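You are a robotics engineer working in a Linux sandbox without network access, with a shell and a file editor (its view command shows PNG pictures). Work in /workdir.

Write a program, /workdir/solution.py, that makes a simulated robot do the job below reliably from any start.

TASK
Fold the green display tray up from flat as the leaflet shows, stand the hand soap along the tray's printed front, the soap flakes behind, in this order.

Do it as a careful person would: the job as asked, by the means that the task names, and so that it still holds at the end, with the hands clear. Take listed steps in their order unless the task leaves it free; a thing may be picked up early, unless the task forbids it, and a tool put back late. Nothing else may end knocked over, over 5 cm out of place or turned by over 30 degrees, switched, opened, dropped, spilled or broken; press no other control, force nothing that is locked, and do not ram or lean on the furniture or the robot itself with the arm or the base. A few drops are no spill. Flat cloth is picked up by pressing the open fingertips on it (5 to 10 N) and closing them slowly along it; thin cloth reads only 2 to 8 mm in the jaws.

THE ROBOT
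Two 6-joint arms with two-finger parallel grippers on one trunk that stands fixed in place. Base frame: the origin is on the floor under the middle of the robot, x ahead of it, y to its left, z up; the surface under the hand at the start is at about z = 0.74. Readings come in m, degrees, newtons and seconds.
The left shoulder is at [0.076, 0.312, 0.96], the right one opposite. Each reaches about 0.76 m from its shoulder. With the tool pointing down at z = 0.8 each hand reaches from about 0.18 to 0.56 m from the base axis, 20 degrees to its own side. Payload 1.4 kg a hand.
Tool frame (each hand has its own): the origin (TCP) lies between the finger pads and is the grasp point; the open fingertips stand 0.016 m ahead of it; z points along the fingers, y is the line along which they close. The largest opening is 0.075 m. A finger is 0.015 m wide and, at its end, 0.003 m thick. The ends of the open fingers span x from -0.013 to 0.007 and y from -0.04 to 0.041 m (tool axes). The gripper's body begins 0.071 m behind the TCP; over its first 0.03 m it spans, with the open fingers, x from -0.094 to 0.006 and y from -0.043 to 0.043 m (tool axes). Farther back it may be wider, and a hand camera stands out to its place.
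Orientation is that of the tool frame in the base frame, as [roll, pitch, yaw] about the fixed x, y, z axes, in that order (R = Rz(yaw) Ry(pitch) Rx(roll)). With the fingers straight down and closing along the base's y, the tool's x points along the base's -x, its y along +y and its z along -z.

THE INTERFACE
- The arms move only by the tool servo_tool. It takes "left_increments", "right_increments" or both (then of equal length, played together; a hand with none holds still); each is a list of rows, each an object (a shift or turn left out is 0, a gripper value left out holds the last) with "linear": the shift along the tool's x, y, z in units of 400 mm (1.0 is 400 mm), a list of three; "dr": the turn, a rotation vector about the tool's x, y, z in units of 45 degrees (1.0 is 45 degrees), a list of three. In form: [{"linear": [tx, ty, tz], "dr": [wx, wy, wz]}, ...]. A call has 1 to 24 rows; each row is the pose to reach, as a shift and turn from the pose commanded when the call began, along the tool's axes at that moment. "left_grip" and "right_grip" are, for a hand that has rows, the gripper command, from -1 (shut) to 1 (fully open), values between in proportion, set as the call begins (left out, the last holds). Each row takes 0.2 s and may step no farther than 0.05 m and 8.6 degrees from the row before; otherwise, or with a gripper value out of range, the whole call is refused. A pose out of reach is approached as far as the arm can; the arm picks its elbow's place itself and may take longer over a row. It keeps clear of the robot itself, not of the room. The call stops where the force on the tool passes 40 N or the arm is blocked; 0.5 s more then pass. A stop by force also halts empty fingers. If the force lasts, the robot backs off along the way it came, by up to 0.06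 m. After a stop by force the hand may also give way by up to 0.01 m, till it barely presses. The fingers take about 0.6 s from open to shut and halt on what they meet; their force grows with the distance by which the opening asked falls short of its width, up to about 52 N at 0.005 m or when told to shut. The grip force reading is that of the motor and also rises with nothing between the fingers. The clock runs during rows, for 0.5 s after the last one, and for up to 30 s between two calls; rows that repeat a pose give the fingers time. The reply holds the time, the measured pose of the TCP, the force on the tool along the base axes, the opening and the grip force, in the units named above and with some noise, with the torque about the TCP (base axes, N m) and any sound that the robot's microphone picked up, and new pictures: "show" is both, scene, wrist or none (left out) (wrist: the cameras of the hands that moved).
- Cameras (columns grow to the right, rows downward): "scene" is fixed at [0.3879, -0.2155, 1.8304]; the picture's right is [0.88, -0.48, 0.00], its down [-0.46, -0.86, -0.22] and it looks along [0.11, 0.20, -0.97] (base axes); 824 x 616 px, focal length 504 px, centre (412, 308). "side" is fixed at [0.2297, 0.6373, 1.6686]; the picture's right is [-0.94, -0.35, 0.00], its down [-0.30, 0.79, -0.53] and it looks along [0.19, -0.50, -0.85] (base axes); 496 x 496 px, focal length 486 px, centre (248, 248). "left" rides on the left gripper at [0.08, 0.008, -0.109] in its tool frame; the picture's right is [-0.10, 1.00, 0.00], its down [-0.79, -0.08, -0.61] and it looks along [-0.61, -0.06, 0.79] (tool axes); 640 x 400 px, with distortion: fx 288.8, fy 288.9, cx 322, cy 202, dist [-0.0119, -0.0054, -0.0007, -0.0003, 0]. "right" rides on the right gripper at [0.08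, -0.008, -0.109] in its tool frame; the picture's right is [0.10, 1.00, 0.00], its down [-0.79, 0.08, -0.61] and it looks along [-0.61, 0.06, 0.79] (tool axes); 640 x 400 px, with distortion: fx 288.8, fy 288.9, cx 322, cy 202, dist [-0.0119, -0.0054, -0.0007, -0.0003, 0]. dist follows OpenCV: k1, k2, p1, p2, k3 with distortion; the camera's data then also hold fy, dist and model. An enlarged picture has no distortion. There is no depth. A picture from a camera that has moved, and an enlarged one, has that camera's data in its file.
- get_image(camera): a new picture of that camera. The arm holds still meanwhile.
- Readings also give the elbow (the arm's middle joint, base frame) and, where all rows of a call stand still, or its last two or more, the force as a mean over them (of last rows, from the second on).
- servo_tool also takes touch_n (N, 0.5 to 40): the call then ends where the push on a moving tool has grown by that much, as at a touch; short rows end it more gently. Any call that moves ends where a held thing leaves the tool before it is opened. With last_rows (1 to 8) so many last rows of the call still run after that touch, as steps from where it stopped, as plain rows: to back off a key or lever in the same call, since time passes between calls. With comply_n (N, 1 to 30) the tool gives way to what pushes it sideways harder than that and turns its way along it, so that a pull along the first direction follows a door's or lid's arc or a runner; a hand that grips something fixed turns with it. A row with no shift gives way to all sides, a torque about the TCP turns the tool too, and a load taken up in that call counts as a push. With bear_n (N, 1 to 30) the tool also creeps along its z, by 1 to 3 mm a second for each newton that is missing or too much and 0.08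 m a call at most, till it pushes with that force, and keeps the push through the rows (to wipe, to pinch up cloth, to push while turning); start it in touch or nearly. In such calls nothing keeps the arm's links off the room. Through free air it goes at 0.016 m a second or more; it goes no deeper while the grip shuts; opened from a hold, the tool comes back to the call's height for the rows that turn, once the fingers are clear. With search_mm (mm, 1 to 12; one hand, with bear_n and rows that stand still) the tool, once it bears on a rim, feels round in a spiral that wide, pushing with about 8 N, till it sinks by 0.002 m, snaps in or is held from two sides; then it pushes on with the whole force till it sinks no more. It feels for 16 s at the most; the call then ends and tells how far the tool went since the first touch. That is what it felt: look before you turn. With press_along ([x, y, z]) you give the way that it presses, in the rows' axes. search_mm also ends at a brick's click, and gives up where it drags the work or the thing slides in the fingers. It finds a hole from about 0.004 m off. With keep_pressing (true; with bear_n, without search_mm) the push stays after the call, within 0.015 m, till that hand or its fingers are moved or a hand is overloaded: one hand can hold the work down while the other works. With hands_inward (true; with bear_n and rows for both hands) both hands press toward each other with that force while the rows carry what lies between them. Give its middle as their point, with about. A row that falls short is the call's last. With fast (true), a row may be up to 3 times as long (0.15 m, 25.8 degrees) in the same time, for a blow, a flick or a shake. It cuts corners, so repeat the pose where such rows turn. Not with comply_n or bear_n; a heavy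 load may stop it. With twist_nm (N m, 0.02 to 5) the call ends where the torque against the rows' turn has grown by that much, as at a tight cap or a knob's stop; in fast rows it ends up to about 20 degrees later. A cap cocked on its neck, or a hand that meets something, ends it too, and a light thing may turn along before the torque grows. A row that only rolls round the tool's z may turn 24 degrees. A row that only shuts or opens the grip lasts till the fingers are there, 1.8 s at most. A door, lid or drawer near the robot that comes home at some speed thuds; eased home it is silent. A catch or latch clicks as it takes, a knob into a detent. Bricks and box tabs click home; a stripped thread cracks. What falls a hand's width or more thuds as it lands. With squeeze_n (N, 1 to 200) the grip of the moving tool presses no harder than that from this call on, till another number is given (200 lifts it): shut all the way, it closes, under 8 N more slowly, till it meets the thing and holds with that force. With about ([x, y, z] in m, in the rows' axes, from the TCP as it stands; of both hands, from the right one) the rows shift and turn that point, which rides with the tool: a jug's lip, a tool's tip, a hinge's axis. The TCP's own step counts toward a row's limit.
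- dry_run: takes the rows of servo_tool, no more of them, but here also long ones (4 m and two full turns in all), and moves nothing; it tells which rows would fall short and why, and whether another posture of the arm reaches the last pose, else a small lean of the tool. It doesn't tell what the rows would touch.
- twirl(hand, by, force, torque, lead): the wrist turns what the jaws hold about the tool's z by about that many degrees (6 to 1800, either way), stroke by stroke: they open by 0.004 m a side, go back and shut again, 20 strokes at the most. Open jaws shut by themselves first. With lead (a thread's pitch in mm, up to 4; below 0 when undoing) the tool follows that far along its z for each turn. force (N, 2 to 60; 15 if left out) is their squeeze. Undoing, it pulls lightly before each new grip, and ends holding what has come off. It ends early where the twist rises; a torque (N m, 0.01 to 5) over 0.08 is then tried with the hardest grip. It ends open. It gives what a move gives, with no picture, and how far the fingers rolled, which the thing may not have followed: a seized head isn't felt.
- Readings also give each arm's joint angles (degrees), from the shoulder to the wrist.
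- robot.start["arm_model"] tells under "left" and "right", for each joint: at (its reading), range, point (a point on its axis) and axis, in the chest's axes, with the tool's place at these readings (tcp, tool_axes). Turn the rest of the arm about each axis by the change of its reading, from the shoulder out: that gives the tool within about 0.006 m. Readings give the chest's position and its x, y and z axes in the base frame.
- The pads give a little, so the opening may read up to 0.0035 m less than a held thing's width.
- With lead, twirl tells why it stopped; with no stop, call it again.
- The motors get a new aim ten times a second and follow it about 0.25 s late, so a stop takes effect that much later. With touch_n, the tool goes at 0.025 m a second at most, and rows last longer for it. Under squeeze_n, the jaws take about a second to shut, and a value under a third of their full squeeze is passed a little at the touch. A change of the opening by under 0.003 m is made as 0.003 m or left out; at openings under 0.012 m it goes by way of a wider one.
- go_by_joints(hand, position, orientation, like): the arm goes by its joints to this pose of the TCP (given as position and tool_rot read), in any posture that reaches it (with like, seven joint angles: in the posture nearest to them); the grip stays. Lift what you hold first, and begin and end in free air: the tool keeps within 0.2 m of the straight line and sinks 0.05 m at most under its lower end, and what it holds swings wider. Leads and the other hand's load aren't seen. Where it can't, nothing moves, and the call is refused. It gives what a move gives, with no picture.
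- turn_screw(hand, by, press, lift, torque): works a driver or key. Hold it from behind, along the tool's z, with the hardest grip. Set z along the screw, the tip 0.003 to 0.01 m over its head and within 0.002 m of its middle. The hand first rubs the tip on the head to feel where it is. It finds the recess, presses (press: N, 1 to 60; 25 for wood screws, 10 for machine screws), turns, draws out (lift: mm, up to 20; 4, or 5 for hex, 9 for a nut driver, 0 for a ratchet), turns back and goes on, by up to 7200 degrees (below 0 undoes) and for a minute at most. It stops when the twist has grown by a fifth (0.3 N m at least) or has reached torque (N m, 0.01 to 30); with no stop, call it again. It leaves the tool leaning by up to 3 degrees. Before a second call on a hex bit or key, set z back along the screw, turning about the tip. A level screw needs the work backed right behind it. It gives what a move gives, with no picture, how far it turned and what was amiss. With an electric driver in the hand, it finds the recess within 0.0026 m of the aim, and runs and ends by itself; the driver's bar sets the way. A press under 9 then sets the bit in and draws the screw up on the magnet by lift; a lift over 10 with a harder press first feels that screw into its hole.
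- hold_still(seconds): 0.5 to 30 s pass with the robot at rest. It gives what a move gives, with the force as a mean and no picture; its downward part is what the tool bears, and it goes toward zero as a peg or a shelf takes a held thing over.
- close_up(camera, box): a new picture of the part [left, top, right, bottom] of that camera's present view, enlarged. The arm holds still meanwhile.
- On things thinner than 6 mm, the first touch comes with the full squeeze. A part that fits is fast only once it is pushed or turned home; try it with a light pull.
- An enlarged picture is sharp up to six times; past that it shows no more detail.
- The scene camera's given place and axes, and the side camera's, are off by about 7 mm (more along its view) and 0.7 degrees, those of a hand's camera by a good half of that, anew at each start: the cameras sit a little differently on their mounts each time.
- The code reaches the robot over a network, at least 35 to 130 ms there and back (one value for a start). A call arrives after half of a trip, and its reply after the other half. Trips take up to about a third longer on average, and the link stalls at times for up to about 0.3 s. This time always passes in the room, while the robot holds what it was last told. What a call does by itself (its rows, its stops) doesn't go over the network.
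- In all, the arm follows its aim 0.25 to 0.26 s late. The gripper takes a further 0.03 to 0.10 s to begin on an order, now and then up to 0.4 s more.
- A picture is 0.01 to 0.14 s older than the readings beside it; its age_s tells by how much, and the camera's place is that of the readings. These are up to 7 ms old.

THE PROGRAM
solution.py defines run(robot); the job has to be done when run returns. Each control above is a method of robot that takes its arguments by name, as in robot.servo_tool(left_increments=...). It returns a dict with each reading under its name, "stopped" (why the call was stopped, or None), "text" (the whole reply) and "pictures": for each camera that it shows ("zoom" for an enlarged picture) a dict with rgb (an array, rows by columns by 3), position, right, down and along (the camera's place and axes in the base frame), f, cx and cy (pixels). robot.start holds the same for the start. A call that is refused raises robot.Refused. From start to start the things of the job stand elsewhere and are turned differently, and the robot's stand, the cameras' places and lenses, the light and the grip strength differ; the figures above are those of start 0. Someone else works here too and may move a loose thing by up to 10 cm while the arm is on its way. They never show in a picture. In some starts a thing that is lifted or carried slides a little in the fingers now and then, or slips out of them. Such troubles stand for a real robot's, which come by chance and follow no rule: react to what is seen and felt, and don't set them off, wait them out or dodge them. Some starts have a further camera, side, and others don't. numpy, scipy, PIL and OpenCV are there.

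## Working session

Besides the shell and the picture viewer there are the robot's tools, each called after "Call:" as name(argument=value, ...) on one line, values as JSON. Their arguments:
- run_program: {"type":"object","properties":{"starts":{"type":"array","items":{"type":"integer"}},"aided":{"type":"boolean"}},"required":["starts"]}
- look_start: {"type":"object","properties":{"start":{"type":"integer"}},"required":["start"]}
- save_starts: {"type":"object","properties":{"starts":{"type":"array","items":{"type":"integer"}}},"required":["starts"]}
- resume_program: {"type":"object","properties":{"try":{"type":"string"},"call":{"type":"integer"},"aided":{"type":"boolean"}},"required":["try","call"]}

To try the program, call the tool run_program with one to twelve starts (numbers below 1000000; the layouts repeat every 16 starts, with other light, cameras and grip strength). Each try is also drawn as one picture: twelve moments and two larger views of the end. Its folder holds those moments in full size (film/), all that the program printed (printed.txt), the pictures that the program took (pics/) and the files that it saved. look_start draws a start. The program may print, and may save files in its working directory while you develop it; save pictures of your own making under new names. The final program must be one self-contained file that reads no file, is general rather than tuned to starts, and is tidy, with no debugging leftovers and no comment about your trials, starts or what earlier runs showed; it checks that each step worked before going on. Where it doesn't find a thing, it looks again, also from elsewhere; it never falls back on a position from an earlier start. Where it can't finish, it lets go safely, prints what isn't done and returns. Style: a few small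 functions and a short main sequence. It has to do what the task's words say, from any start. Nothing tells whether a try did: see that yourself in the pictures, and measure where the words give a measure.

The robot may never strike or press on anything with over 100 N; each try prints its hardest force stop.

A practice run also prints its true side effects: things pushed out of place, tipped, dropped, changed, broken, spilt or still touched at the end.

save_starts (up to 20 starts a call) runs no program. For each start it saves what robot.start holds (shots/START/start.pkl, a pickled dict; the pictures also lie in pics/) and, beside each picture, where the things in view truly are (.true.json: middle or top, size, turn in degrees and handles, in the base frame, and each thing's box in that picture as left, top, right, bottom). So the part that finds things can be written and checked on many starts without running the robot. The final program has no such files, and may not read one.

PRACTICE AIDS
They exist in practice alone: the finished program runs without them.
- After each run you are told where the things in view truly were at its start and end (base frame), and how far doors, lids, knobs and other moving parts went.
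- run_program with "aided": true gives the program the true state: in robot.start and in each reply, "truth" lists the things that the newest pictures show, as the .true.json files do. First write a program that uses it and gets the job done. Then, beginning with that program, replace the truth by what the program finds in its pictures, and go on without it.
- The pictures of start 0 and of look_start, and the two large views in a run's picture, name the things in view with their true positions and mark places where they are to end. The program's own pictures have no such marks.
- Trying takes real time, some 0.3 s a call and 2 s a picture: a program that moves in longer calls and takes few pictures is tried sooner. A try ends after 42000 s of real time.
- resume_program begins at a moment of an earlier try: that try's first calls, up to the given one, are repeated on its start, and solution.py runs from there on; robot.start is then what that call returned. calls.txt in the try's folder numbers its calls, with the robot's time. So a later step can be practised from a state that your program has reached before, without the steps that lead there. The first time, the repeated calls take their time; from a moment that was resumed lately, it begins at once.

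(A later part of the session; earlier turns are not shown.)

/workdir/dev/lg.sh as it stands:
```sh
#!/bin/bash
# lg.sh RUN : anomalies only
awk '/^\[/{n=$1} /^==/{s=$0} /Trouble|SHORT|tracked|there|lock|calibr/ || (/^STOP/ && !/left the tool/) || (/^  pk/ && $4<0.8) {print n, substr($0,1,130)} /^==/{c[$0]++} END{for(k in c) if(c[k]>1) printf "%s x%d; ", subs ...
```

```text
truly, at the end (base frame, m): green display tray middle [0.393, -0.005, 0.741], turned 88.0 degrees; hand soap box middle [0.426, -0.011, 0.783], turned 87.0 degrees; hand soap box middle [0.429, 0.058, 0.783], turned -93.0 degrees; hand soap box middle [0.422, -0.074, 0.783], turned 87.0 degrees; soap flakes box middle [0.373, 0.045, 0.805], turned -93.0 degrees; soap flakes box middle [0.365, -0.052, 0.805], turned 88.0 degrees; green display tray left wall top middle [0.388, -0.11, 0.794], turned to 94.0 degrees (shut 90.0, open 0.0); green display tray right wall top middle [0.397, 0.101, 0.794], turned to 94.7 degrees (shut 90.0, open 0.0); green display tray left outer wall middle [0.388, -0.113, 0.768], turned to 89.5 degrees (shut 90.0, open 0.0); green display tray left back ear middle [0.354, -0.108, 0.767], turned to 89.5 degrees (shut 90.0, open 0.0); green display tray right back ear middle [0.363, 0.102, 0.767], turned to 89.5 degrees (shut 90.0, open 0.0); green display tray left inner wall middle [0.388, -0.106, 0.768], turned to 85.4 degrees (shut 90.0, open 0.0); green display tray right outer wall middle [0.397, 0.104, 0.768], turned to 89.5 degrees (shut 90.0, open 0.0); green display tray right inner wall middle [0.397, 0.097, 0.768], turned to 84.5 degrees (shut 90.0, open 0.0); green display tray left front ear middle [0.423, -0.111, 0.767], turned to 89.5 degrees (shut 90.0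, open 0.0); green display tray right front ear middle [0.432, 0.099, 0.767], turned to 89.5 degrees (shut 90.0, open 0.0)
truly, parts that move: green display tray left back ear turns from 90 (shut) to 0 (open) degrees: 0 at the start, -6 to 172 on the way, 89.5 at the end; green display tray left outer wall turns from 90 (shut) to 0 (open) degrees: 0 at the start, -0.1 to 89.8 on the way, 89.5 at the end; green display tray left wall top turns from 90 (shut) to 0 (open) degrees: 0 at the start, -0.6 to 98.2 on the way, 94 at the end; green display tray left inner wall turns from 90 (shut) to 0 (open) degrees: 0 at the start, -0.1 to 108.5 on the way, 85.4 at the end; green display tray left front ear turns from 90 (shut) to 0 (open) degrees: 0 at the start, -7.4 to 172 on the way, 89.5 at the end; green display tray back wall turns from 90 (shut) to 0 (open) degrees: 0 at the start, 0 to 138.9 on the way, 89.4 at the end; green display tray front wall turns from 90 (shut) to 0 (open) degrees: 0 at the start, 0 to 140 on the way, 89.4 at the end; green display tray right back ear turns from 90 (shut) to 0 (open) degrees: 0 at the start, -6 to 172 on the way, 89.5 at the end
The tray is folded and filled.

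start 148: the program ran to its end; ended at 1838 s after 826 calls; force stops 1, the hardest at 40 N; side effects: none; picture: runs/107_start148/film.png
truly, at the start (base frame, m): green display tray middle [0.468, 0.003, 0.741], turned -97.0 degrees; hand soap box middle [0.301, 0.236, 0.78], turned 67.0 degrees; hand soap box middle [0.482, 0.288, 0.78], turned 35.0 degrees; hand soap box middle [0.284, 0.132, 0.78], turned 69.0 degrees; soap flakes box middle [0.365, -0.47, 0.802], turned -25.0 degrees; soap flakes box middle [0.481, -0.441, 0.802], turned -108.0 degrees; green display tray front wall middle [0.38, 0.014, 0.741], turned to 0.0 degrees (shut 90.0, open 0.0); green display tray left front ear middle [0.399, 0.145, 0.741], turned to 0.0 degrees (shut 90.0, open 0.0); green display tray left outer wall middle [0.485, 0.137, 0.741], turned to 0.0 degrees (shut 90.0, open 0.0); green display tray left wall top middle [0.489, 0.166, 0.741], turned to 0.0 degrees (shut 90.0, open 0.0); green display tray left inner wall middle [0.493, 0.195, 0.741], turned to 0.0 degrees (shut 90.0, open 0.0); green display tray right front ear middle [0.365, -0.117, 0.741], turned to 0.0 degrees (shut 90.0, open 0.0); green display tray left back ear middle [0.571, 0.122, 0.741], turned to 0.0 degrees (shut 90.0, open 0.0); green display tray back wall middle [0.555, -0.009, 0.741], turned to 0.0 degrees (shut 90.0, open 0.0); green display tray right outer wall middle [0.45, -0.131, 0.741], turned to 0.0 degrees (shut 90.0, open 0.0); green display tray right wall top middle [0.446, -0.161, 0.741], turned to 0.0 degrees (shut 90.0, open 0.0)
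truly, at the end (base frame, m): green display tray middle [0.376, -0.019, 0.741], turned -92.0 degrees; hand soap box middle [0.343, -0.086, 0.783], turned -92.0 degrees; hand soap box middle [0.345, 0.045, 0.783], turned -92.0 degrees; hand soap box middle [0.343, -0.022, 0.783], turned -93.0 degrees; soap flakes box middle [0.4, -0.068, 0.805], turned 86.0 degrees; soap flakes box middle [0.405, 0.032, 0.805], turned -93.0 degrees; green display tray left wall top middle [0.38, 0.086, 0.794], turned to 93.5 degrees (shut 90.0, open 0.0); green display tray right wall top middle [0.373, -0.124, 0.795], turned to 88.1 degrees (shut 90.0, open 0.0); green display tray left outer wall middle [0.38, 0.09, 0.768], turned to 89.5 degrees (shut 90.0, open 0.0); green display tray left front ear middle [0.346, 0.087, 0.767], turned to 89.5 degrees (shut 90.0, open 0.0); green display tray left inner wall middle [0.38, 0.082, 0.768], turned to 85.8 degrees (shut 90.0, open 0.0); green display tray right front ear middle [0.339, -0.123, 0.767], turned to 89.5 degrees (shut 90.0, open 0.0); green display tray right outer wall middle [0.373, -0.127, 0.768], turned to 89.5 degrees (shut 90.0, open 0.0); green display tray right inner wall middle [0.373, -0.12, 0.769], turned to 91.1 degrees (shut 90.0, open 0.0); green display tray left back ear middle [0.415, 0.085, 0.767], turned to 89.5 degrees (shut 90.0, open 0.0); green display tray right back ear middle [0.407, -0.125, 0.767], turned to 89.5 degrees (shut 90.0, open 0.0)
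truly, parts that move: green display tray front wall turns from 90 (shut) to 0 (open) degrees: 0 at the start, 0 to 138 on the way, 90.1 at the end; green display tray left front ear turns from 90 (shut) to 0 (open) degrees: 0 at the start, -4.6 to 172 on the way, 89.5 at the end; green display tray left outer wall turns from 90 (shut) to 0 (open) degrees: 0 at the start, -0.1 to 90.1 on the way, 89.5 at the end; green display tray left wall top turns from 90 (shut) to 0 (open) degrees: 0 at the start, -0.4 to 95 on the way, 93.5 at the end; green display tray left inner wall turns from 90 (shut) to 0 (open) degrees: 0 at the start, 0 to 109.4 on the way, 85.8 at the end; green display tray right front ear turns from 90 (shut) to 0 (open) degrees: 0 at the start, -4.6 to 172 on the way, 89.5 at the end; green display tray left back ear turns from 90 (shut) to 0 (open) degrees: 0 at the start, -6.8 to 172 on the way, 89.5 at the end; green display tray back wall turns from 90 (shut) to 0 (open) degrees: 0 at the start, 0 to 139.7 on the way, 89.4 at the end
The tray is folded and filled.

start 150: the program ran to its end; ended at 1821 s after 824 calls; force stops 0; side effects: none; picture: runs/107_start150/film.png
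truly, at the start (base frame, m): green display tray middle [0.416, 0.005, 0.741], turned 102.0 degrees; hand soap box middle [0.399, 0.408, 0.78], turned -163.0 degrees; hand soap box middle [0.348, 0.308, 0.78], turned -81.0 degrees; hand soap box middle [0.601, 0.106, 0.78], turned 93.0 degrees; soap flakes box middle [0.311, -0.308, 0.802], turned -142.0 degrees; soap flakes box middle [0.439, -0.339, 0.802], turned 2.0 degrees; green display tray right back ear middle [0.305, 0.117, 0.741], turned to 0.0 degrees (shut 90.0, open 0.0); green display tray left back ear middle [0.358, -0.142, 0.741], turned to 0.0 degrees (shut 90.0, open 0.0); green display tray right wall top middle [0.383, 0.167, 0.741], turned to 0.0 degrees (shut 90.0, open 0.0); green display tray right outer wall middle [0.389, 0.137, 0.741], turned to 0.0 degrees (shut 90.0, open 0.0); green display tray right inner wall middle [0.377, 0.195, 0.741], turned to 0.0 degrees (shut 90.0, open 0.0); green display tray back wall middle [0.33, -0.013, 0.741], turned to 0.0 degrees (shut 90.0, open 0.0); green display tray left outer wall middle [0.444, -0.127, 0.741], turned to 0.0 degrees (shut 90.0, open 0.0); green display tray left wall top middle [0.45, -0.156, 0.741], turned to 0.0 degrees (shut 90.0, open 0.0); green display tray right front ear middle [0.475, 0.152, 0.741], turned to 0.0 degrees (shut 90.0, open 0.0); green display tray left inner wall middle [0.455, -0.185, 0.741], turned to 0.0 degrees (shut 90.0, open 0.0)
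truly, at the end (base frame, m): green display tray middle [0.378, -0.004, 0.741], turned 88.0 degrees; hand soap box middle [0.409, -0.074, 0.783], turned 88.0 degrees; hand soap box middle [0.411, -0.01, 0.783], turned 89.0 degrees; hand soap box middle [0.414, 0.059, 0.783], turned -92.0 degrees; soap flakes box middle [0.348, -0.053, 0.805], turned -91.0 degrees; soap flakes box middle [0.357, 0.047, 0.805], turned 88.0 degrees; green display tray left wall top middle [0.375, -0.11, 0.795], turned to 88.1 degrees (shut 90.0, open 0.0); green display tray right wall top middle [0.382, 0.101, 0.794], turned to 92.5 degrees (shut 90.0, open 0.0); green display tray left outer wall middle [0.375, -0.113, 0.768], turned to 89.5 degrees (shut 90.0, open 0.0); green display tray left back ear middle [0.341, -0.108, 0.767], turned to 89.5 degrees (shut 90.0, open 0.0); green display tray left inner wall middle [0.375, -0.106, 0.769], turned to 91.1 degrees (shut 90.0, open 0.0); green display tray left front ear middle [0.409, -0.111, 0.767], turned to 89.5 degrees (shut 90.0, open 0.0); green display tray right back ear middle [0.347, 0.102, 0.767], turned to 89.5 degrees (shut 90.0, open 0.0); green display tray right outer wall middle [0.382, 0.104, 0.768], turned to 89.5 degrees (shut 90.0, open 0.0); green display tray right inner wall middle [0.381, 0.097, 0.768], turned to 86.7 degrees (shut 90.0, open 0.0); green display tray right front ear middle [0.416, 0.099, 0.767], turned to 89.5 degrees (shut 90.0, open 0.0)
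truly, parts that move: green display tray right back ear turns from 90 (shut) to 0 (open) degrees: 0 at the start, -3.6 to 169.2 on the way, 89.5 at the end; green display tray left back ear turns from 90 (shut) to 0 (open) degrees: 0 at the start, -3.6 to 166 on the way, 89.5 at the end; green display tray right wall top turns from 90 (shut) to 0 (open) degrees: 0 at the start, -0.3 to 93.2 on the way, 92.5 at the end; green display tray right outer wall turns from 90 (shut) to 0 (open) degrees: 0 at the start, -0.1 to 89.9 on the way, 89.5 at the end; green display tray right inner wall turns from 90 (shut) to 0 (open) degrees: 0 at the start, 0 to 109.2 on the way, 86.7 at the end; green display tray back wall turns from 90 (shut) to 0 (open) degrees: 0 at the start, 0 to 137.3 on the way, 90.1 at the end; green display tray left outer wall turns from 90 (shut) to 0 (open) degrees: 0 at the start, -0.1 to 90.5 on the way, 89.5 at the end; green display tray left wall top turns from 90 (shut) to 0 (open) degrees: 0 at the start, -0.3 to 89.4 on the way, 88.1 at the end
The tray is folded and filled.

start 151: the program ran to its end; ended at 2055 s after 909 calls; force stops 0; side effects: none; picture: runs/107_start151/film.png
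truly, at the start (base frame, m): green display tray middle [0.408, -0.085, 0.741], turned 93.0 degrees; hand soap box middle [0.293, 0.23, 0.78], turned 80.0 degrees; hand soap box middle [0.393, 0.282, 0.78], turned 0.0 degrees; hand soap box middle [0.541, 0.243, 0.78], turned 36.0 degrees; soap flakes box middle [0.334, -0.371, 0.802], turned 8.0 degrees; soap flakes box middle [0.552, -0.313, 0.802], turned -80.0 degrees; green display tray right back ear middle [0.313, 0.042, 0.741], turned to 0.0 degrees (shut 90.0, open 0.0); green display tray right wall top middle [0.398, 0.08, 0.741], turned to 0.0 degrees (shut 90.0, open 0.0); green display tray right inner wall middle [0.396, 0.109, 0.741], turned to 0.0 degrees (shut 90.0, open 0.0); green display tray right outer wall middle [0.399, 0.05, 0.741], turned to 0.0 degrees (shut 90.0, open 0.0); green display tray left back ear middle [0.329, -0.222, 0.741], turned to 0.0 degrees (shut 90.0, open 0.0); green display tray left outer wall middle [0.416, -0.22, 0.741], turned to 0.0 degrees (shut 90.0, open 0.0); green display tray left wall top middle [0.417, -0.249, 0.741], turned to 0.0 degrees (shut 90.0, open 0.0); green display tray left inner wall middle [0.419, -0.279, 0.741], turned to 0.0 degrees (shut 90.0, open 0.0); green display tray back wall middle [0.32, -0.09, 0.741], turned to 0.0 degrees (shut 90.0, open 0.0); green display tray right front ear middle [0.486, 0.052, 0.741], turned to 0.0 degrees (shut 90.0, open 0.0)
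truly, at the end (base frame, m): green display tray middle [0.385, -0.003, 0.741], turned 90.0 degrees; hand soap box middle [0.417, 0.063, 0.783], turned -91.0 degrees; hand soap box middle [0.419, -0.07, 0.783], turned -90.0 degrees; hand soap box middle [0.416, -0.008, 0.783], turned -90.0 degrees; soap flakes box middle [0.358, -0.051, 0.805], turned 91.0 degrees; soap flakes box middle [0.359, 0.047, 0.805], turned -89.0 degrees; green display tray right wall top middle [0.384, 0.102, 0.794], turned to 93.5 degrees (shut 90.0, open 0.0); green display tray left wall top middle [0.386, -0.108, 0.794], turned to 89.2 degrees (shut 90.0, open 0.0); green display tray right back ear middle [0.349, 0.102, 0.767], turned to 89.5 degrees (shut 90.0, open 0.0); green display tray right outer wall middle [0.384, 0.105, 0.768], turned to 89.5 degrees (shut 90.0, open 0.0); green display tray left back ear middle [0.351, -0.109, 0.767], turned to 89.5 degrees (shut 90.0, open 0.0); green display tray left outer wall middle [0.386, -0.112, 0.768], turned to 89.5 degrees (shut 90.0, open 0.0); green display tray right inner wall middle [0.384, 0.098, 0.768], turned to 85.8 degrees (shut 90.0, open 0.0); green display tray left inner wall middle [0.386, -0.105, 0.768], turned to 90.0 degrees (shut 90.0, open 0.0); green display tray right front ear middle [0.419, 0.102, 0.767], turned to 89.5 degrees (shut 90.0, open 0.0); green display tray left front ear middle [0.42, -0.108, 0.767], turned to 89.5 degrees (shut 90.0, open 0.0)
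truly, parts that move: green display tray right back ear turns from 90 (shut) to 0 (open) degrees: 0 at the start, -4.4 to 172 on the way, 89.5 at the end; green display tray right wall top turns from 90 (shut) to 0 (open) degrees: 0 at the start, -0.3 to 95.1 on the way, 93.5 at the end; green display tray right inner wall turns from 90 (shut) to 0 (open) degrees: 0 at the start, -0.1 to 109.6 on the way, 85.8 at the end; green display tray right outer wall turns from 90 (shut) to 0 (open) degrees: 0 at the start, -0.1 to 90.1 on the way, 89.5 at the end; green display tray left back ear turns from 90 (shut) to 0 (open) degrees: 0 at the start, -4.4 to 172 on the way, 89.5 at the end; green display tray left outer wall turns from 90 (shut) to 0 (open) degrees: 0 at the start, -0.1 to 90.5 on the way, 89.5 at the end; green display tray left wall top turns from 90 (shut) to 0 (open) degrees: 0 at the start, -0.3 to 90.5 on the way, 89.2 at the end; green display tray left inner wall turns from 90 (shut) to 0 (open) degrees: 0 at the start, 0 to 135.2 on the way, 90 at the end
The tray is folded and filled.

start 136: the program ran to its end; ended at 1940 s after 868 calls; force stops 0; side effects: none; picture: runs/107_start136/film.png
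truly, at the start (base frame, m): green display tray middle [0.489, -0.07, 0.741], turned 89.0 degrees; hand soap box middle [0.328, 0.37, 0.78], turned -32.0 degrees; hand soap box middle [0.494, 0.279, 0.78], turned -84.0 degrees; hand soap box middle [0.339, 0.166, 0.78], turned -36.0 degrees; soap flakes box middle [0.318, -0.257, 0.802], turned 5.0 degrees; soap flakes box middle [0.495, -0.41, 0.802], turned -109.0 degrees; green display tray back wall middle [0.401, -0.068, 0.741], turned to 0.0 degrees (shut 90.0, open 0.0); green display tray left back ear middle [0.4, -0.2, 0.741], turned to 0.0 degrees (shut 90.0, open 0.0); green display tray right back ear middle [0.405, 0.064, 0.741], turned to 0.0 degrees (shut 90.0, open 0.0); green display tray left outer wall middle [0.486, -0.204, 0.741], turned to 0.0 degrees (shut 90.0, open 0.0); green display tray left wall top middle [0.486, -0.234, 0.741], turned to 0.0 degrees (shut 90.0, open 0.0); green display tray left inner wall middle [0.485, -0.264, 0.741], turned to 0.0 degrees (shut 90.0, open 0.0); green display tray right wall top middle [0.492, 0.095, 0.741], turned to 0.0 degrees (shut 90.0, open 0.0); green display tray right inner wall middle [0.493, 0.125, 0.741], turned to 0.0 degrees (shut 90.0, open 0.0); green display tray right outer wall middle [0.492, 0.065, 0.741], turned to 0.0 degrees (shut 90.0, open 0.0); green display tray front wall middle [0.577, -0.071, 0.741], turned to 0.0 degrees (shut 90.0, open 0.0)
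truly, at the end (base frame, m): green display tray middle [0.377, -0.028, 0.741], turned 87.0 degrees; hand soap box middle [0.409, -0.035, 0.783], turned -94.0 degrees; hand soap box middle [0.414, 0.034, 0.783], turned 86.0 degrees; hand soap box middle [0.406, -0.098, 0.783], turned -93.0 degrees; soap flakes box middle [0.343, -0.078, 0.805], turned 85.0 degrees; soap flakes box middle [0.357, 0.022, 0.805], turned -96.0 degrees; green display tray left wall top middle [0.37, -0.133, 0.795], turned to 86.1 degrees (shut 90.0, open 0.0); green display tray right wall top middle [0.383, 0.077, 0.795], turned to 88.8 degrees (shut 90.0, open 0.0); green display tray left back ear middle [0.336, -0.131, 0.767], turned to 89.5 degrees (shut 90.0, open 0.0); green display tray left outer wall middle [0.37, -0.136, 0.768], turned to 89.5 degrees (shut 90.0, open 0.0); green display tray left inner wall middle [0.371, -0.129, 0.769], turned to 93.2 degrees (shut 90.0, open 0.0); green display tray left front ear middle [0.405, -0.135, 0.767], turned to 89.5 degrees (shut 90.0, open 0.0); green display tray right outer wall middle [0.383, 0.08, 0.768], turned to 89.5 degrees (shut 90.0, open 0.0); green display tray right back ear middle [0.349, 0.079, 0.767], turned to 89.5 degrees (shut 90.0, open 0.0); green display tray right inner wall middle [0.383, 0.073, 0.769], turned to 90.4 degrees (shut 90.0, open 0.0); green display tray right front ear middle [0.418, 0.075, 0.767], turned to 89.5 degrees (shut 90.0, open 0.0)
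truly, parts that move: green display tray back wall turns from 90 (shut) to 0 (open) degrees: 0 at the start, 0 to 136.8 on the way, 90.1 at the end; green display tray left back ear turns from 90 (shut) to 0 (open) degrees: 0 at the start, -3 to 172 on the way, 89.5 at the end; green display tray right back ear turns from 90 (shut) to 0 (open) degrees: 0 at the start, -3 to 172 on the way, 89.5 at the end; green display tray left outer wall turns from 90 (shut) to 0 (open) degrees: 0 at the start, -0.2 to 90.5 on the way, 89.5 at the end; green display tray left wall top turns from 90 (shut) to 0 (open) degrees: 0 at the start, -0.3 to 87.5 on the way, 86.1 at the end; green display tray left inner wall turns from 90 (shut) to 0 (open) degrees: 0 at the start, 0 to 133 on the way, 93.2 at the end; green display tray right wall top turns from 90 (shut) to 0 (open) degrees: 0 at the start, -0.4 to 90.1 on the way, 88.8 at the end; green display tray right inner wall turns from 90 (shut) to 0 (open) degrees: 0 at the start, 0 to 123.5 on the way, 90.4 at the end
The tray is folded and filled.

start 137: the program ran to its end; ended at 1861 s after 821 calls; force stops 0; side effects: none; picture: runs/107_start137/film.png
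truly, at the start (base frame, m): green display tray middle [0.363, 0.035, 0.741], turned -83.0 degrees; hand soap box middle [0.301, 0.449, 0.78], turned 45.0 degrees; hand soap box middle [0.436, 0.372, 0.78], turned 161.0 degrees; hand soap box middle [0.543, 0.295, 0.78], turned -22.0 degrees; soap flakes box middle [0.421, -0.271, 0.802], turned 110.0 degrees; soap flakes box middle [0.526, -0.168, 0.802], turned -174.0 degrees; green display tray left front ear middle [0.262, 0.156, 0.741], turned to 0.0 degrees (shut 90.0, open 0.0); green display tray left outer wall middle [0.348, 0.169, 0.741], turned to 0.0 degrees (shut 90.0, open 0.0); green display tray left wall top middle [0.344, 0.198, 0.741], turned to 0.0 degrees (shut 90.0, open 0.0); green display tray left inner wall middle [0.341, 0.227, 0.741], turned to 0.0 degrees (shut 90.0, open 0.0); green display tray right front ear middle [0.293, -0.107, 0.741], turned to 0.0 degrees (shut 90.0, open 0.0); green display tray front wall middle [0.276, 0.024, 0.741], turned to 0.0 degrees (shut 90.0, open 0.0); green display tray left back ear middle [0.434, 0.176, 0.741], turned to 0.0 degrees (shut 90.0, open 0.0); green display tray right outer wall middle [0.379, -0.1, 0.741], turned to 0.0 degrees (shut 90.0, open 0.0); green display tray right wall top middle [0.383, -0.129, 0.741], turned to 0.0 degrees (shut 90.0, open 0.0); green display tray right inner wall middle [0.386, -0.158, 0.741], turned to 0.0 degrees (shut 90.0, open 0.0)
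truly, at the end (base frame, m): green display tray middle [0.381, 0.002, 0.741], turned -90.0 degrees; hand soap box middle [0.348, 0.001, 0.783], turned -90.0 degrees; hand soap box middle [0.349, -0.065, 0.783], turned 90.0 degrees; hand soap box middle [0.348, 0.067, 0.783], turned -90.0 degrees; soap flakes box middle [0.41, 0.054, 0.805], turned 90.0 degrees; soap flakes box middle [0.408, -0.044, 0.805], turned -91.0 degrees; green display tray right wall top middle [0.381, -0.103, 0.794], turned to 91.2 degrees (shut 90.0, open 0.0); green display tray left wall top middle [0.381, 0.108, 0.794], turned to 92.9 degrees (shut 90.0, open 0.0); green display tray right front ear middle [0.347, -0.103, 0.767], turned to 89.5 degrees (shut 90.0, open 0.0); green display tray right outer wall middle [0.381, -0.106, 0.768], turned to 89.5 degrees (shut 90.0, open 0.0); green display tray right inner wall middle [0.381, -0.099, 0.768], turned to 88.0 degrees (shut 90.0, open 0.0); green display tray left front ear middle [0.347, 0.108, 0.767], turned to 89.5 degrees (shut 90.0, open 0.0); green display tray left outer wall middle [0.381, 0.111, 0.768], turned to 89.5 degrees (shut 90.0, open 0.0); green display tray right back ear middle [0.416, -0.103, 0.767], turned to 89.5 degrees (shut 90.0, open 0.0); green display tray left inner wall middle [0.381, 0.104, 0.768], turned to 86.4 degrees (shut 90.0, open 0.0); green display tray left back ear middle [0.416, 0.107, 0.767], turned to 89.5 degrees (shut 90.0, open 0.0)
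truly, parts that move: green display tray left front ear turns from 90 (shut) to 0 (open) degrees: 0 at the start, -3.8 to 172 on the way, 89.5 at the end; green display tray left outer wall turns from 90 (shut) to 0 (open) degrees: 0 at the start, -0.1 to 89.9 on the way, 89.5 at the end; green display tray left wall top turns from 90 (shut) to 0 (open) degrees: 0 at the start, -0.2 to 93 on the way, 92.9 at the end; green display tray left inner wall turns from 90 (shut) to 0 (open) degrees: 0 at the start, 0 to 108 on the way, 86.4 at the end; green display tray right front ear turns from 90 (shut) to 0 (open) degrees: 0 at the start, -3.8 to 172 on the way, 89.5 at the end; green display tray front wall turns from 90 (shut) to 0 (open) degrees: 0 at the start, 0 to 137.4 on the way, 90.1 at the end; green display tray left back ear turns from 90 (shut) to 0 (open) degrees: 0 at the start, -8.3 to 172 on the way, 89.5 at the end; green display tray right outer wall turns from 90 (shut) to 0 (open) degrees: 0 at the start, -0.3 to 89.5 on the way, 89.5 at the end
The tray is folded and filled.

start 139: the program ran to its end; ended at 1867 s after 837 calls; force stops 0; side effects: none; picture: runs/107_start139/film.png
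truly, at the start (base frame, m): green display tray middle [0.447, -0.097, 0.741], turned 72.0 degrees; hand soap box middle [0.422, 0.413, 0.78], turned -158.0 degrees; hand soap box middle [0.537, 0.287, 0.78], turned 42.0 degrees; hand soap box middle [0.636, 0.243, 0.78], turned 170.0 degrees; soap flakes box middle [0.344, -0.389, 0.802], turned -139.0 degrees; soap flakes box middle [0.486, -0.369, 0.802], turned 128.0 degrees; green display tray left back ear middle [0.324, -0.196, 0.741], turned to 0.0 degrees (shut 90.0, open 0.0); green display tray left outer wall middle [0.406, -0.225, 0.741], turned to 0.0 degrees (shut 90.0, open 0.0); green display tray left wall top middle [0.397, -0.254, 0.741], turned to 0.0 degrees (shut 90.0, open 0.0); green display tray left inner wall middle [0.388, -0.282, 0.741], turned to 0.0 degrees (shut 90.0, open 0.0); green display tray back wall middle [0.363, -0.07, 0.741], turned to 0.0 degrees (shut 90.0, open 0.0); green display tray left front ear middle [0.489, -0.249, 0.741], turned to 0.0 degrees (shut 90.0, open 0.0); green display tray front wall middle [0.531, -0.123, 0.741], turned to 0.0 degrees (shut 90.0, open 0.0); green display tray right back ear middle [0.404, 0.056, 0.741], turned to 0.0 degrees (shut 90.0, open 0.0); green display tray right outer wall middle [0.488, 0.032, 0.741], turned to 0.0 degrees (shut 90.0, open 0.0); green display tray right wall top middle [0.497, 0.061, 0.741], turned to 0.0 degrees (shut 90.0, open 0.0)
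truly, at the end (base frame, m): green display tray middle [0.383, -0.015, 0.741], turned 88.0 degrees; hand soap box middle [0.413, -0.081, 0.783], turned 88.0 degrees; hand soap box middle [0.417, -0.019, 0.783], turned -92.0 degrees; hand soap box middle [0.419, 0.049, 0.783], turned 88.0 degrees; soap flakes box middle [0.356, -0.065, 0.805], turned -92.0 degrees; soap flakes box middle [0.359, 0.035, 0.805], turned -92.0 degrees; green display tray right wall top middle [0.387, 0.09, 0.794], turned to 93.6 degrees (shut 90.0, open 0.0); green display tray left wall top middle [0.379, -0.12, 0.794], turned to 93.8 degrees (shut 90.0, open 0.0); green display tray right outer wall middle [0.387, 0.093, 0.768], turned to 89.5 degrees (shut 90.0, open 0.0); green display tray left outer wall middle [0.379, -0.124, 0.768], turned to 89.5 degrees (shut 90.0, open 0.0); green display tray left back ear middle [0.345, -0.119, 0.767], turned to 89.5 degrees (shut 90.0, open 0.0); green display tray left inner wall middle [0.38, -0.117, 0.768], turned to 85.4 degrees (shut 90.0, open 0.0); green display tray right front ear middle [0.421, 0.089, 0.767], turned to 89.5 degrees (shut 90.0, open 0.0); green display tray left front ear middle [0.414, -0.122, 0.767], turned to 89.5 degrees (shut 90.0, open 0.0); green display tray back wall middle [0.321, -0.013, 0.768], turned to 89.7 degrees (shut 90.0, open 0.0); green display tray front wall middle [0.445, -0.017, 0.768], turned to 89.4 degrees (shut 90.0, open 0.0)
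truly, parts that move: green display tray left back ear turns from 90 (shut) to 0 (open) degrees: 0 at the start, -5.1 to 165.1 on the way, 89.5 at the end; green display tray left outer wall turns from 90 (shut) to 0 (open) degrees: 0 at the start, -0.1 to 89.8 on the way, 89.5 at the end; green display tray left wall top turns from 90 (shut) to 0 (open) degrees: 0 at the start, -0.2 to 95.1 on the way, 93.8 at the end; green display tray left inner wall turns from 90 (shut) to 0 (open) degrees: 0 at the start, -0.1 to 98.3 on the way, 85.4 at the end; green display tray back wall turns from 90 (shut) to 0 (open) degrees: 0 at the start, 0 to 138.3 on the way, 89.7 at the end; green display tray left front ear turns from 90 (shut) to 0 (open) degrees: 0 at the start, -10.7 to 172 on the way, 89.5 at the end; green display tray front wall turns from 90 (shut) to 0 (open) degrees: 0 at the start, 0 to 141.5 on the way, 89.4 at the end; green display tray right back ear turns from 90 (shut) to 0 (open) degrees: 0 at the start, -5.1 to 172 on the way, 89.5 at the end
The tray is folded and filled.
```

```bash
cd /workdir && rm -rf runs/*/pics; for d in runs/107_*; do echo "== $d"; dev/lg.sh $(basename $d); done; du -sh runs
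```

```text
== runs/107_start136
 calibrated 0.98 [-4.1  0.   1.9  2.6 -0.1 -2.5] [ 3.3  1.6 -2.2 -4.  -0.2  2.5]
[359]   pk 370 r 0.61 tip 3,0,2 T -2,8,1
[474]   lock 16 9.0 2
[474]   tracked [0.81 0.8  0.65]
[594]   lock 16 10.6 2
[594]   tracked [0.8  0.87 0.85]
[673]   there soap [ 0.4141 -0.0736] 131.93945 174
raise the long walls x11; roll the right end over x2; press the right end home x2; press the left end home x2; roll the left end over x2; fold the left ears in x2; 
== runs/107_start137
 calibrated 0.98 [-0.1  0.6  0.2 -0.7 -1.9  0.6] [0.3 0.6 0.1 0.6 2.8 1.5]
[37]   there soap [0.375 0.62 ] 100.40527 128
[125]   there soap [0.375 0.62 ] 99.541016 128
[148]   there soap [0.375 0.62 ] 100.62305 128
[169]   there soap [0.375 0.62 ] 99.6709 128
[189]   there soap [0.375 0.62 ] 99.12109 128
[204]   there soap [0.375 0.62 ] 100.89258 128
[229]   there soap [0.375 0.62 ] 99.81152 128
[253]   there soap [0.375 0.62 ] 99.28027 128
[276]   there soap [0.375 0.62 ] 94.94043 128
[298]   tracked [0.82 0.8  0.8 ]
[298]   there soap [0.375 0.62 ] 99.913086 128
[320]   tracked [0.85]
[320]   there soap [0.375 0.62 ] 100.73242 128
[331]   there soap [0.375 0.62 ] 95.12207 128
[349]   there soap [0.375 0.62 ] 100.921875 128
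[378]   there soap [0.375 0.62 ] 96.20996 128
[408]   there soap [0.375 0.62 ] 95.12207 128
[438]   lock 16 10.6 2
[438]   tracked [0.83 0.81 0.81]
[438]   there soap [0.375 0.62 ] 99.788086 128
[489]   there soap [0.375 0.62 ] 96.90723 128
[506]   there soap [0.375 0.62 ] 99.84082 128
[520]   there soap [0.375 0.62 ] 99.17676 128
[549]   lock 16 12.2 2
[549]   tracked [0.87 0.86 0.86]
[549]   there soap [0.375 0.62 ] 100.671875 128
[590]   there soap [0.375 0.62 ] 99.87012 128
[610]   there soap [0.375 0.62 ] 101.0459 128
[623]   there soap [0.375 0.62 ] 95.768555 128
[664]   there soap [0.375 0.62 ] 100.38672 128
raise the long walls x10; roll the right end over x2; press the right end home x2; press the left end home x2; roll the left end over x2; fold the left ears in x2; 
== runs/107_start139
 calibrated 0.98 [ 0.   0.2  0.4 -0.5  1.   0. ] [-0.5  0.5 -0.  -0.6 -2.1  1.4]
[441]   lock 16 10.6 2
[551]   lock 16 12.2 2
[625]   there soap [ 0.416  -0.0807] 132.95117 174
raise the long walls x9; roll the right end over x2; press the right end home x2; press the left end home x2; roll the left end over x2; fold the left ears in x2; 
== runs/107_start148
 calibrated 0.98 [-1.4  0.8  0.3  2.2  1.4 -6.1] [ 1.8  1.1 -1.2 -1.7 -0.5  2.7]
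[150] STOP stopped in row 6 (right hand): the force on the tool passed its limit at 40 N (the readings are from after the
[150] Trouble: stopped in row 6 (right hand): the force on the tool passed its limit at 40 N (the readings are from after the stop); the
[294]   tracked [0.89 0.89 0.88]
[428]   lock 16 8.2 2
[428]   tracked [0.87 0.89 0.88]
[551]   lock 16 10.6 2
raise the long walls x10; roll the right end over x2; press the right end home x2; press the left end home x2; roll the left end over x2; fold the left ears in x2; 
== runs/107_start150
 calibrated 0.99 [ 0.1  0.7 -0.3 -0.2  0.8  3.4] [ 0.1  0.6 -0.5 -0.4  0.8  0.7]
[37]   pk 100 r 0.78 tip 0,0,0 f -3,0,-1,0,0,0
[37]   there soap [0.305 0.62 ] 61.15039 93
[128]   there soap [0.305 0.62 ] 59.05664 90
[151]   there soap [0.305 0.62 ] 63.05664 94
[173]   there soap [0.305 0.62 ] 64.05664 95
[188]   there soap [0.305 0.62 ] 62.05664 93
[210]   there soap [0.305 0.62 ] 62.314453 94
[232]   there soap [0.305 0.62 ] 64.05664 95
[253]   there soap [0.305 0.62 ] 63.05664 94
[274]   there soap [0.305 0.62 ] 62.05664 93
[298]   tracked [0.82 0.81 0.8 ]
[298]   there soap [0.305 0.62 ] 63.05664 94
[319]   tracked [0.83]
[319]   there soap [0.305 0.62 ] 58.05664 89
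[330]   there soap [0.305 0.62 ] 62.05664 93
[347]   there soap [0.305 0.62 ] 67.05664 98
[375]   there soap [0.305 0.62 ] 58.05664 89
[403]   there soap [0.305 0.62 ] 64.05664 95
[432]   lock 16 9.8 2
[432]   there soap [0.305 0.62 ] 62.05664 93
[486]   there soap [0.305 0.62 ] 63.05664 94
[506]   there soap [0.305 0.62 ] 63.05664 94
[518]   there soap [0.305 0.62 ] 53.05664 84
[545]   lock 16 11.4 2
[545]   tracked [0.82 0.83 0.82]
[545]   there soap [0.305 0.62 ] 62.05664 93
[587]   there soap [0.305 0.62 ] 63.05664 94
[605]   there soap [0.305 0.62 ] 61.05664 92
[617]   there soap [0.305 0.62 ] 50.05664 81
[617]   there soap [ 0.414 -0.076] 127.708984 174
[661]   there soap [0.305 0.62 ] 73.05664 104
raise the long walls x10; roll the right end over x2; press the right end home x2; press the left end home x2; roll the left end over x2; fold the left ears in x2; 
== runs/107_start151
 calibrated 0.99 [ 2.6  0.4 -0.1 -0.9  4.2  2.5] [-0.3  0.6  0.3  1.2  1.8  0.9]
[234]   tracked [0.82 0.81 0.8 ]
[357] Trouble: a wall was not gripped
[375] Trouble: a wall was not gripped
[393]   tracked [0.89]
[411] Trouble: a wall was not gripped
[559]   lock 16 9.0 2
[658]   lock 16 9.8 2
[721]   there soap [ 0.4152 -0.0737] 125.25781 174
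raise the long walls x16; roll the right end over x2; roll the left end over x2; fold the left ears in x2; 
== runs/107_start80
 calibrated 0.98 [-1.   0.4  0.5  1.9 -0.1  1.3] [ 1.7  0.2  0.7 -0.5  1.9 -0.4]
[37]   pk 113 l 0.61 tip 0,0,0 s 2,0,1,0,4,1
[394]   lock 16 10.6 2
[394]   tracked [0.79 0.85 0.67]
[503]   lock 16 10.6 2
[717] Trouble: stopped in row 7 (right hand): the held thing left the tool; the commanded pose is now the measured one
raise the long walls x8; roll the right end over x2; stand flakes box 1 in the tray x2; stand soap box 1 in the tray x2; press the right end home x2; press the left end home x2; roll the left end over x2; fold the left ears in x2; 
== runs/107_start81
 calibrated 0.83 [ 1.4  0.7 -0.3 -1.8  1.8  4.3] [ 0.9 -0.2  0.9 -1.9  2.3 -1.3]
   tracked [0.83]
[36]   pk 117 r 0.79 tip 0,-1,-1 T -2,0,0
[122] STOP stopped in row 20 (right hand): the force on the tool passed its limit at 40 N (the readings are from after th
[122] Trouble: stopped in row 20 (right hand): the force on the tool passed its limit at 40 N (the readings are from after the stop); th
[477]   lock 16 7.4 2
[477]   tracked [0.86 0.86 0.85]
[598]   lock 16 12.2 2
raise the long walls x10; roll the right end over x2; press the right end home x2; press the left end home x2; roll the left end over x3; fold the left ears in x2; 
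== runs/107_start85
 calibrated 0.98 [ 0.5  0.3  0.8  1.9  1.8 -1. ] [-0.3  0.4  0.7  2.1 -1.5  1.2]
[212] Trouble: a wall was not gripped
[464]   lock 16 9.0 2
[464]   tracked [0.87 0.87 0.88]
[583]   lock 16 12.2 2
[583]   tracked [0.87 0.85 0.84]
[626]   tracked [0.83]
[638]   tracked [0.88]
[659]   there soap [ 0.3646 -0.0634] 121.97168 160
[694]   there soap [ 0.369  -0.0004] 24.52539 36
raise the long walls x12; roll the right end over x2; stand soap box 1 in the tray x2; press the left end home x2; stand flakes box 2 in the tray x2; roll the left end over x3; fold the left ears in x2; 
== runs/107_start90
 calibrated 0.99 [ 1.4  0.2  0.2 -2.   1.6  2.1] [-0.3 -0.3  0.9 -1.6  0.3 -0.1]
[414]   lock 16 9.8 2
[524]   lock 16 9.0 2
[524]   tracked [0.88 0.87 0.86]
[611]   pk 621 l 0.00 tip 0,0,0 s 0,0,0,0,0,0
[611] Trouble: the soap is not where it was
[625]   there soap [ 0.4173 -0.0715] 133.15625 174
raise the long walls x8; roll the right end over x2; stand soap box 1 in the tray x2; press the right end home x2; press the left end home x2; roll the left end over x2; fold the left ears in x2; 
== runs/107_start98
 calibrated 0.99 [-0.2  0.9 -0.4  0.9  1.2 -2.2] [ 0.2  0.5 -0.2 -0.2 -0.8  3.4]
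[37]   pk 105 l 0.12 tip 0,0,0 s 0,0,0,0,0,0
[37] Trouble: the soap is not where it was
[289]   tracked [0.82 0.8  0.85]
[311]   tracked [0.89]
[424]   lock 16 9.8 2
[536]   lock 16 11.4 2
[536]   tracked [0.85 0.85 0.85]
raise the long walls x9; roll the right end over x3; press the right end home x2; roll the left end over x2; fold the left ears in x2; 
== runs/107_start99
 calibrated 0.99 [ 1.   1.1 -0.5  1.9  1.   1.2] [-0.3  0.6  0.5  2.6  0.2 -2.8]
[37]   pk 62 l 0.00 tip 0,0,0 s 0,0,0,0,0,0
[37] Trouble: the soap is not where it was
[367]   tracked [0.83 0.82 0.81]
[495]   lock 16 12.2 2
[575]   lock 16 9.8 2
[642]   there soap [ 0.4142 -0.0764] 123.79492 174
raise the long walls x13; roll the right end over x2; stand soap box 3 in the tray x2; roll the left end over x2; fold the left ears in x2; 
1.1G	runs
```

View /workdir/runs/107_start136/film.png

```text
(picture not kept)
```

```bash
cd /workdir && grep -n -E "^\[|Trouble|^==|pk" runs/107_start151/log.txt | sed -n 1,200p | awk -F: '{ $1=""; print }' | grep -A40 "\[300\]\|\[29[0-9]\]\|\[3[0-3][0-9]\]" | head -50; echo; grep -E "^\[|Trouble" runs/107_start85/log.txt | sed -n 1,16p
```

```text
 [300] 771s 0.397,0.012,29 err -3,-7,-0.8 W+83/83 W-27/28
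 == raise the long walls
   pk 311 l 0.95 tip 0,-1,0 T 1,1,0
 [318] 800s 0.384,0.008,30 err -4,-6,-0.0 W+83/84 W-27/28
 == raise the long walls
   pk 328 l 0.98 tip 1,-1,0 T 0,2,0
 [339] 859s 0.393,0.010,30 err -4,-8,-0.3 W+83/83 W-45/44 O+-3/0
 == raise the long walls
   pk 350 l 0.95 tip 0,-2,0 T 1,1,0
 [357] 886s 0.378,0.008,29 err -5,-8,-0.6 W+83/84 W-44/44 O+-3/0 I+3/-0
 == raise the long walls
   pk 367 l 0.99 tip 1,-1,0 T 0,2,0
 Trouble  a wall was not gripped
 [375] 914s 0.387,0.014,29 err -4,-8,-0.8 W+83/83 W-45/44 E-+3/1 O+-4/0 I+3/-0
 == raise the long walls
   pk 385 l 0.99 tip 1,-2,0 T 0,2,0
 Trouble  a wall was not gripped
 [393] 945s 0.396,0.021,29 err -4,-8,-0.9 W+82/83 W-45/44 E-+3/1 O+-4/0 I+4/0
 == raise the long walls
   pk 403 l 0.95 tip 0,-2,0 T 1,1,0
 [411] 975s 0.379,0.008,30 err -4,-7,-0.1 W+83/84 W-44/43 E-+3/1 O+-4/0 I+4/0
 == raise the long walls
   pk 421 l 0.99 tip 1,-1,0 T 0,2,0
 Trouble  a wall was not gripped
 [429] 1006s 0.388,0.015,30 err -5,-8,-0.2 W+83/83 W-45/44 E-+4/1 O+-4/0 T+3/0 I+4/0
 == raise the long walls
   pk 439 l 0.99 tip 1,-1,0 T 0,2,0
 [450] 1078s 0.366,-0.000,30 err -6,-5,-0.1 W+83/83 W-91/82 O+-4/0 T+3/0 I+4/0
 == find the printed front
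   pk 458 l 0.98 tip 2,-1,0 T 2,1,-1
   pk 461 r 0.99 tip 0,-2,-1 T -2,-1,0
 [461] 1093s 0.367,-0.001,30 err -5,-6,-0.3 W+83/83 W-89/82 O+-3/0 I+3/0
 == fold the left ears in
   pk 471 l 0.97 tip 1,-1,0 T 0,1,0
 [479] 1127s 0.377,0.001,1 err -3,-4,-0.3 W+82/83 W-83/82 I+4/0
 == fold the left ears in
   pk 490 r 0.98 tip 1,0,1 T -2,0,0
 [505] 1195s 0.378,-0.001,1 err -2,-6,-0.9 W+83/84 W-82/82 E++86/88 E-+87/88 I+3/0
 == fold the right ears in
   pk 516 l 0.97 tip 2,0,0 T -1,-1,0
 [533] 1263s 0.378,-0.000,1 err -3,-5,-0.4 W+83/84 W-82/82 E++86/88 E-+87/87 E+-94/87 E--87/88
 == roll the left end over
   pk 544 r 0.96 tip 2,0,1 T -1,2,0
 [559] 1342s 0.378,0.001,1 err -3,-4,-0.4 W+81/82 W-82/82 E++86/88 E-+87/87 I+19/17 E+-94/87 E--87/88
 == roll the left end over
   pk 571 r 0.96 tip 2,0,1 T -2,1,0
 [616] 1470s 0.377,0.006,4 err -3,-4,-1.2 W+89/88 W-88/88 E++89/90 E-+88/90 O+90/90 T+90/94 I+90/86 E+-94/87 E--87/87

[37] 166s 0.473,0.100,-5 err -11,4,-0.7
[84] 259s 0.429,0.016,-4 err -10,3,-0.3
[106] 312s 0.432,0.016,-4 err -11,3,-0.2 W-11/7
[126] 366s 0.440,0.016,-4 err -11,3,-0.3 W-16/16
[142] 393s 0.418,-0.001,-5 err -11,2,0.1 W-16/16
[166] 445s 0.412,-0.000,-6 err -11,2,-0.1 W-16/16
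[190] 500s 0.408,0.000,-7 err -11,1,-0.6 W+7/7 W-16/16
[212] 557s 0.411,0.000,-7 err -11,1,0.1 W+7/7 W-31/30
Trouble: a wall was not gripped
[232] 587s 0.420,-0.001,-7 err -11,1,-0.8 W+7/7 W-31/30
[254] 653s 0.441,-0.000,-48 err -10,1,-0.7 W+7/7 W-81/82
[276] 709s 0.439,0.002,-48 err -10,1,-1.0 W+27/29 W-82/82
[299] 759s 0.440,0.000,-48 err -11,1,-0.6 W+52/53 W-81/82
[322] 825s 0.441,-0.007,-47 err -10,2,-0.4 W+84/84 W-80/80
[332] 839s 0.440,-0.007,-47 err -11,2,-0.3 W+83/84 W-80/80
[350] 872s 0.404,-0.003,-1 err -11,2,-0.0 W+83/83 W-82/82
```

```bash
cd /workdir && python3 dev/calls.py 107_start151 367 375 "tray,wall" | cut -c1-170; echo; python3 dev/calls.py 107_start151 439 449 "tray,wall" | cut -c1-170; echo;  python3 dev/calls.py 107_start85 222 232 "tray,wall" | cut -c1-170
```

```text
367 left t:383,16,741/120 bw:44 row:0 rwt:0 fw:84 riw:-0 low:0
368 l grip=0.33 r3 923s 270,25,812 w50 F2,0,2  
369 l  r5 925s 277,28,784 w50 F-1,0,3   lwt:0
370 l grip=-0.45 r3 926s 274,25,782 w21 F1,1,2   t:388,18,742/119 fw:83 low:-0
371 l ze_n=45.00grip=-1.00 r5 928s 280,30,788 w5 F0,-2,9   t:391,21,742/120 bw:57 low:0
372 l ze_n=200.00grip=-0.33 r3 929s 280,30,789 w25 F1,0,-2   t:391,21,741/120 bw:44
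373 l  r7 931s 272,24,841 w25 F0,-1,-4   t:391,22,741/120
374 r ze_n=200.00grip=1.00 r3 932s 149,-613,979 w75 F-1,4,-2  
375 r  r7 934s 149,-613,1019 w75 F0,8,-3  

439 left t:393,23,741/120 bw:44 row:0 rwt:0 fw:83 riw:0 low:0
440 l grip=0.33 r3 1085s 281,32,813 w50 F0,0,3  
441 l  r5 1087s 288,35,784 w50 F-1,0,3  
442 l grip=-0.45 r3 1088s 283,34,780 w21 F-1,2,2   t:399,25,741/119 row:-0 lwt:0
443 l ze_n=45.00grip=-1.00 r5 1090s 297,42,791 w2 F2,0,8   t:400,26,741/120 bw:71 row:0
444 l  r5 1092s 303,45,794 w2 F-1,-1,-1   t:400,26,742/120 bw:77
445 l  r3 1093s 288,30,794 w2 F-1,4,3   t:387,12,742/120 bw:76
446 l  r19 1098s 337,53,784 w2 F-2,3,12   t:383,14,741/122 bw:138 low:-0
447 h
448 l  r19 1117s 284,28,797 w2 F4,-5,2   t:372,5,742/120 bw:88 low:0
449 l ze_n=200.00grip=0.33 r3 1119s 281,31,797 w50 F3,-3,-2   t:372,5,741/120 bw:82

222 right t:422,-1,741/-97 fw:30 row:0 rwt:-0 riw:-0 bw:7 low:0 lwt:0
223 r grip=0.33 r5 537s 304,-38,811 w50 F3,5,-2  
224 r  r1 538s 310,-32,812 w50 F-3,-5,0  
225 r  r1 538s 309,-36,811 w50 F-1,0,2  
226 r  r5 540s 316,-40,782 w50 F-2,-1,2  
227 r grip=-0.40 r3 541s 315,-37,779 w23 F1,0,2   t:424,-1,741/-96
228 r ze_n=45.00grip=-1.00 r5 543s 322,-38,789 w6 F-3,-1,10   t:430,-3,741/-96 fw:47
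229 r ze_n=200.00grip=-0.31 r3 544s 319,-40,788 w26 F4,5,-4   t:431,-2,742/-96 fw:30 low:-0
230 r  r7 546s 302,-39,848 w26 F0,0,-4  
231 l ze_n=200.00grip=1.00 r3 548s 147,619,978 w75 F0,-8,-3  
232 l  r7 550s 147,620,1020 w75 F-1,-7,-4  
```

```bash
cd /workdir && for s in 81 85 98; do grep -E "^\[|Trouble|^==" runs/107_start$s/log.txt | grep -B1 -A1 "roll the" | grep -v "^--" | sed -E 's/ E[+-]+[0-9]+\/[0-9]+//g' | cut -c1-150; echo; done
```

```text
[419] 1075s 0.381,-0.003,-1 err 5,-5,-0.5 W+83/83 W-83/83
== roll the left end over
[448] 1159s 0.381,-0.003,-0 err 5,-5,-0.5 W+81/81 W-83/83 I+11/17
== roll the left end over
[477] 1235s 0.381,-0.002,-0 err 5,-4,-0.4 W+81/81 W-83/83 T+3/0 I+17/25
== roll the left end over
[537] 1371s 0.383,0.000,5 err 5,-4,-1.3 W+91/88 W-87/87 O+99/90 T+90/84 I+90/96
[569] 1420s 0.382,0.000,1 err 5,-3,-1.2 W+89/88 W-90/90 O+96/90 T+90/87 I+90/92
== roll the right end over
[598] 1508s 0.383,-0.001,1 err 6,-4,-1.3 W+89/88 W-90/90 O+96/90 T+90/87 I+90/92 I-19/17
== roll the right end over
[643] 1610s 0.384,-0.004,-11 err 5,-5,-0.8 W+90/89 W-90/90 O+95/90 T+90/87 I+90/92 O-92/90 T-90/95 I-90/85

[406] 1011s 0.403,-0.003,-1 err -11,1,-0.1 W+83/84 W-82/82
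== roll the left end over
[434] 1091s 0.403,-0.002,-1 err -11,2,-0.0 W+80/80 W-82/82 I+8/10
== roll the left end over
[464] 1168s 0.403,-0.002,-1 err -10,3,0.0 W+79/80 W-82/82 I+18/23
== roll the left end over
[521] 1287s 0.408,-0.002,8 err -11,2,-0.6 W+88/88 W-87/88 O+93/89 T+90/90 I+90/89
[555] 1336s 0.405,0.003,0 err -11,3,-0.9 W+88/88 W-90/90 O+91/90 T+90/90 I+90/89
== roll the right end over
[583] 1422s 0.405,0.002,0 err -11,2,-0.9 W+88/88 W-90/90 O+91/90 T+90/90 I+90/89 I-18/19
== roll the right end over
[626] 1517s 0.405,0.004,-4 err -11,2,0.5 W+91/89 W-90/90 O+93/90 T+90/90 I+90/90 O-92/90 T-90/95 I-90/84

[393] 1015s 0.377,-0.004,-0 err 1,6,-0.1 W+83/84 W-83/83
== roll the left end over
[424] 1098s 0.377,-0.004,-0 err 1,6,0.9 W+81/81 W-83/83 I+14/15
== roll the left end over
[475] 1207s 0.376,0.000,4 err 0,7,-0.2 W+89/88 W-87/88 O+92/90 T+90/84 I+90/95
[488] 1223s 0.376,0.000,4 err 0,7,0.1 W+89/88 W-88/88 O+91/89 T+90/89 I+90/90
== roll the right end over
[506] 1253s 0.381,0.000,1 err 0,7,0.1 W+88/88 W-89/90 O+90/90 T+90/89 I+90/90
== roll the right end over
[536] 1342s 0.381,0.000,1 err 0,7,-0.2 W+88/87 W-90/90 O+91/89 T+90/89 I+90/90 I-15/18
== roll the right end over
[579] 1444s 0.385,-0.006,-7 err 0,8,0.2 W+90/89 W-89/89 O+91/90 T+90/89 I+90/90 O-95/90 T-90/95 I-90/84
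```

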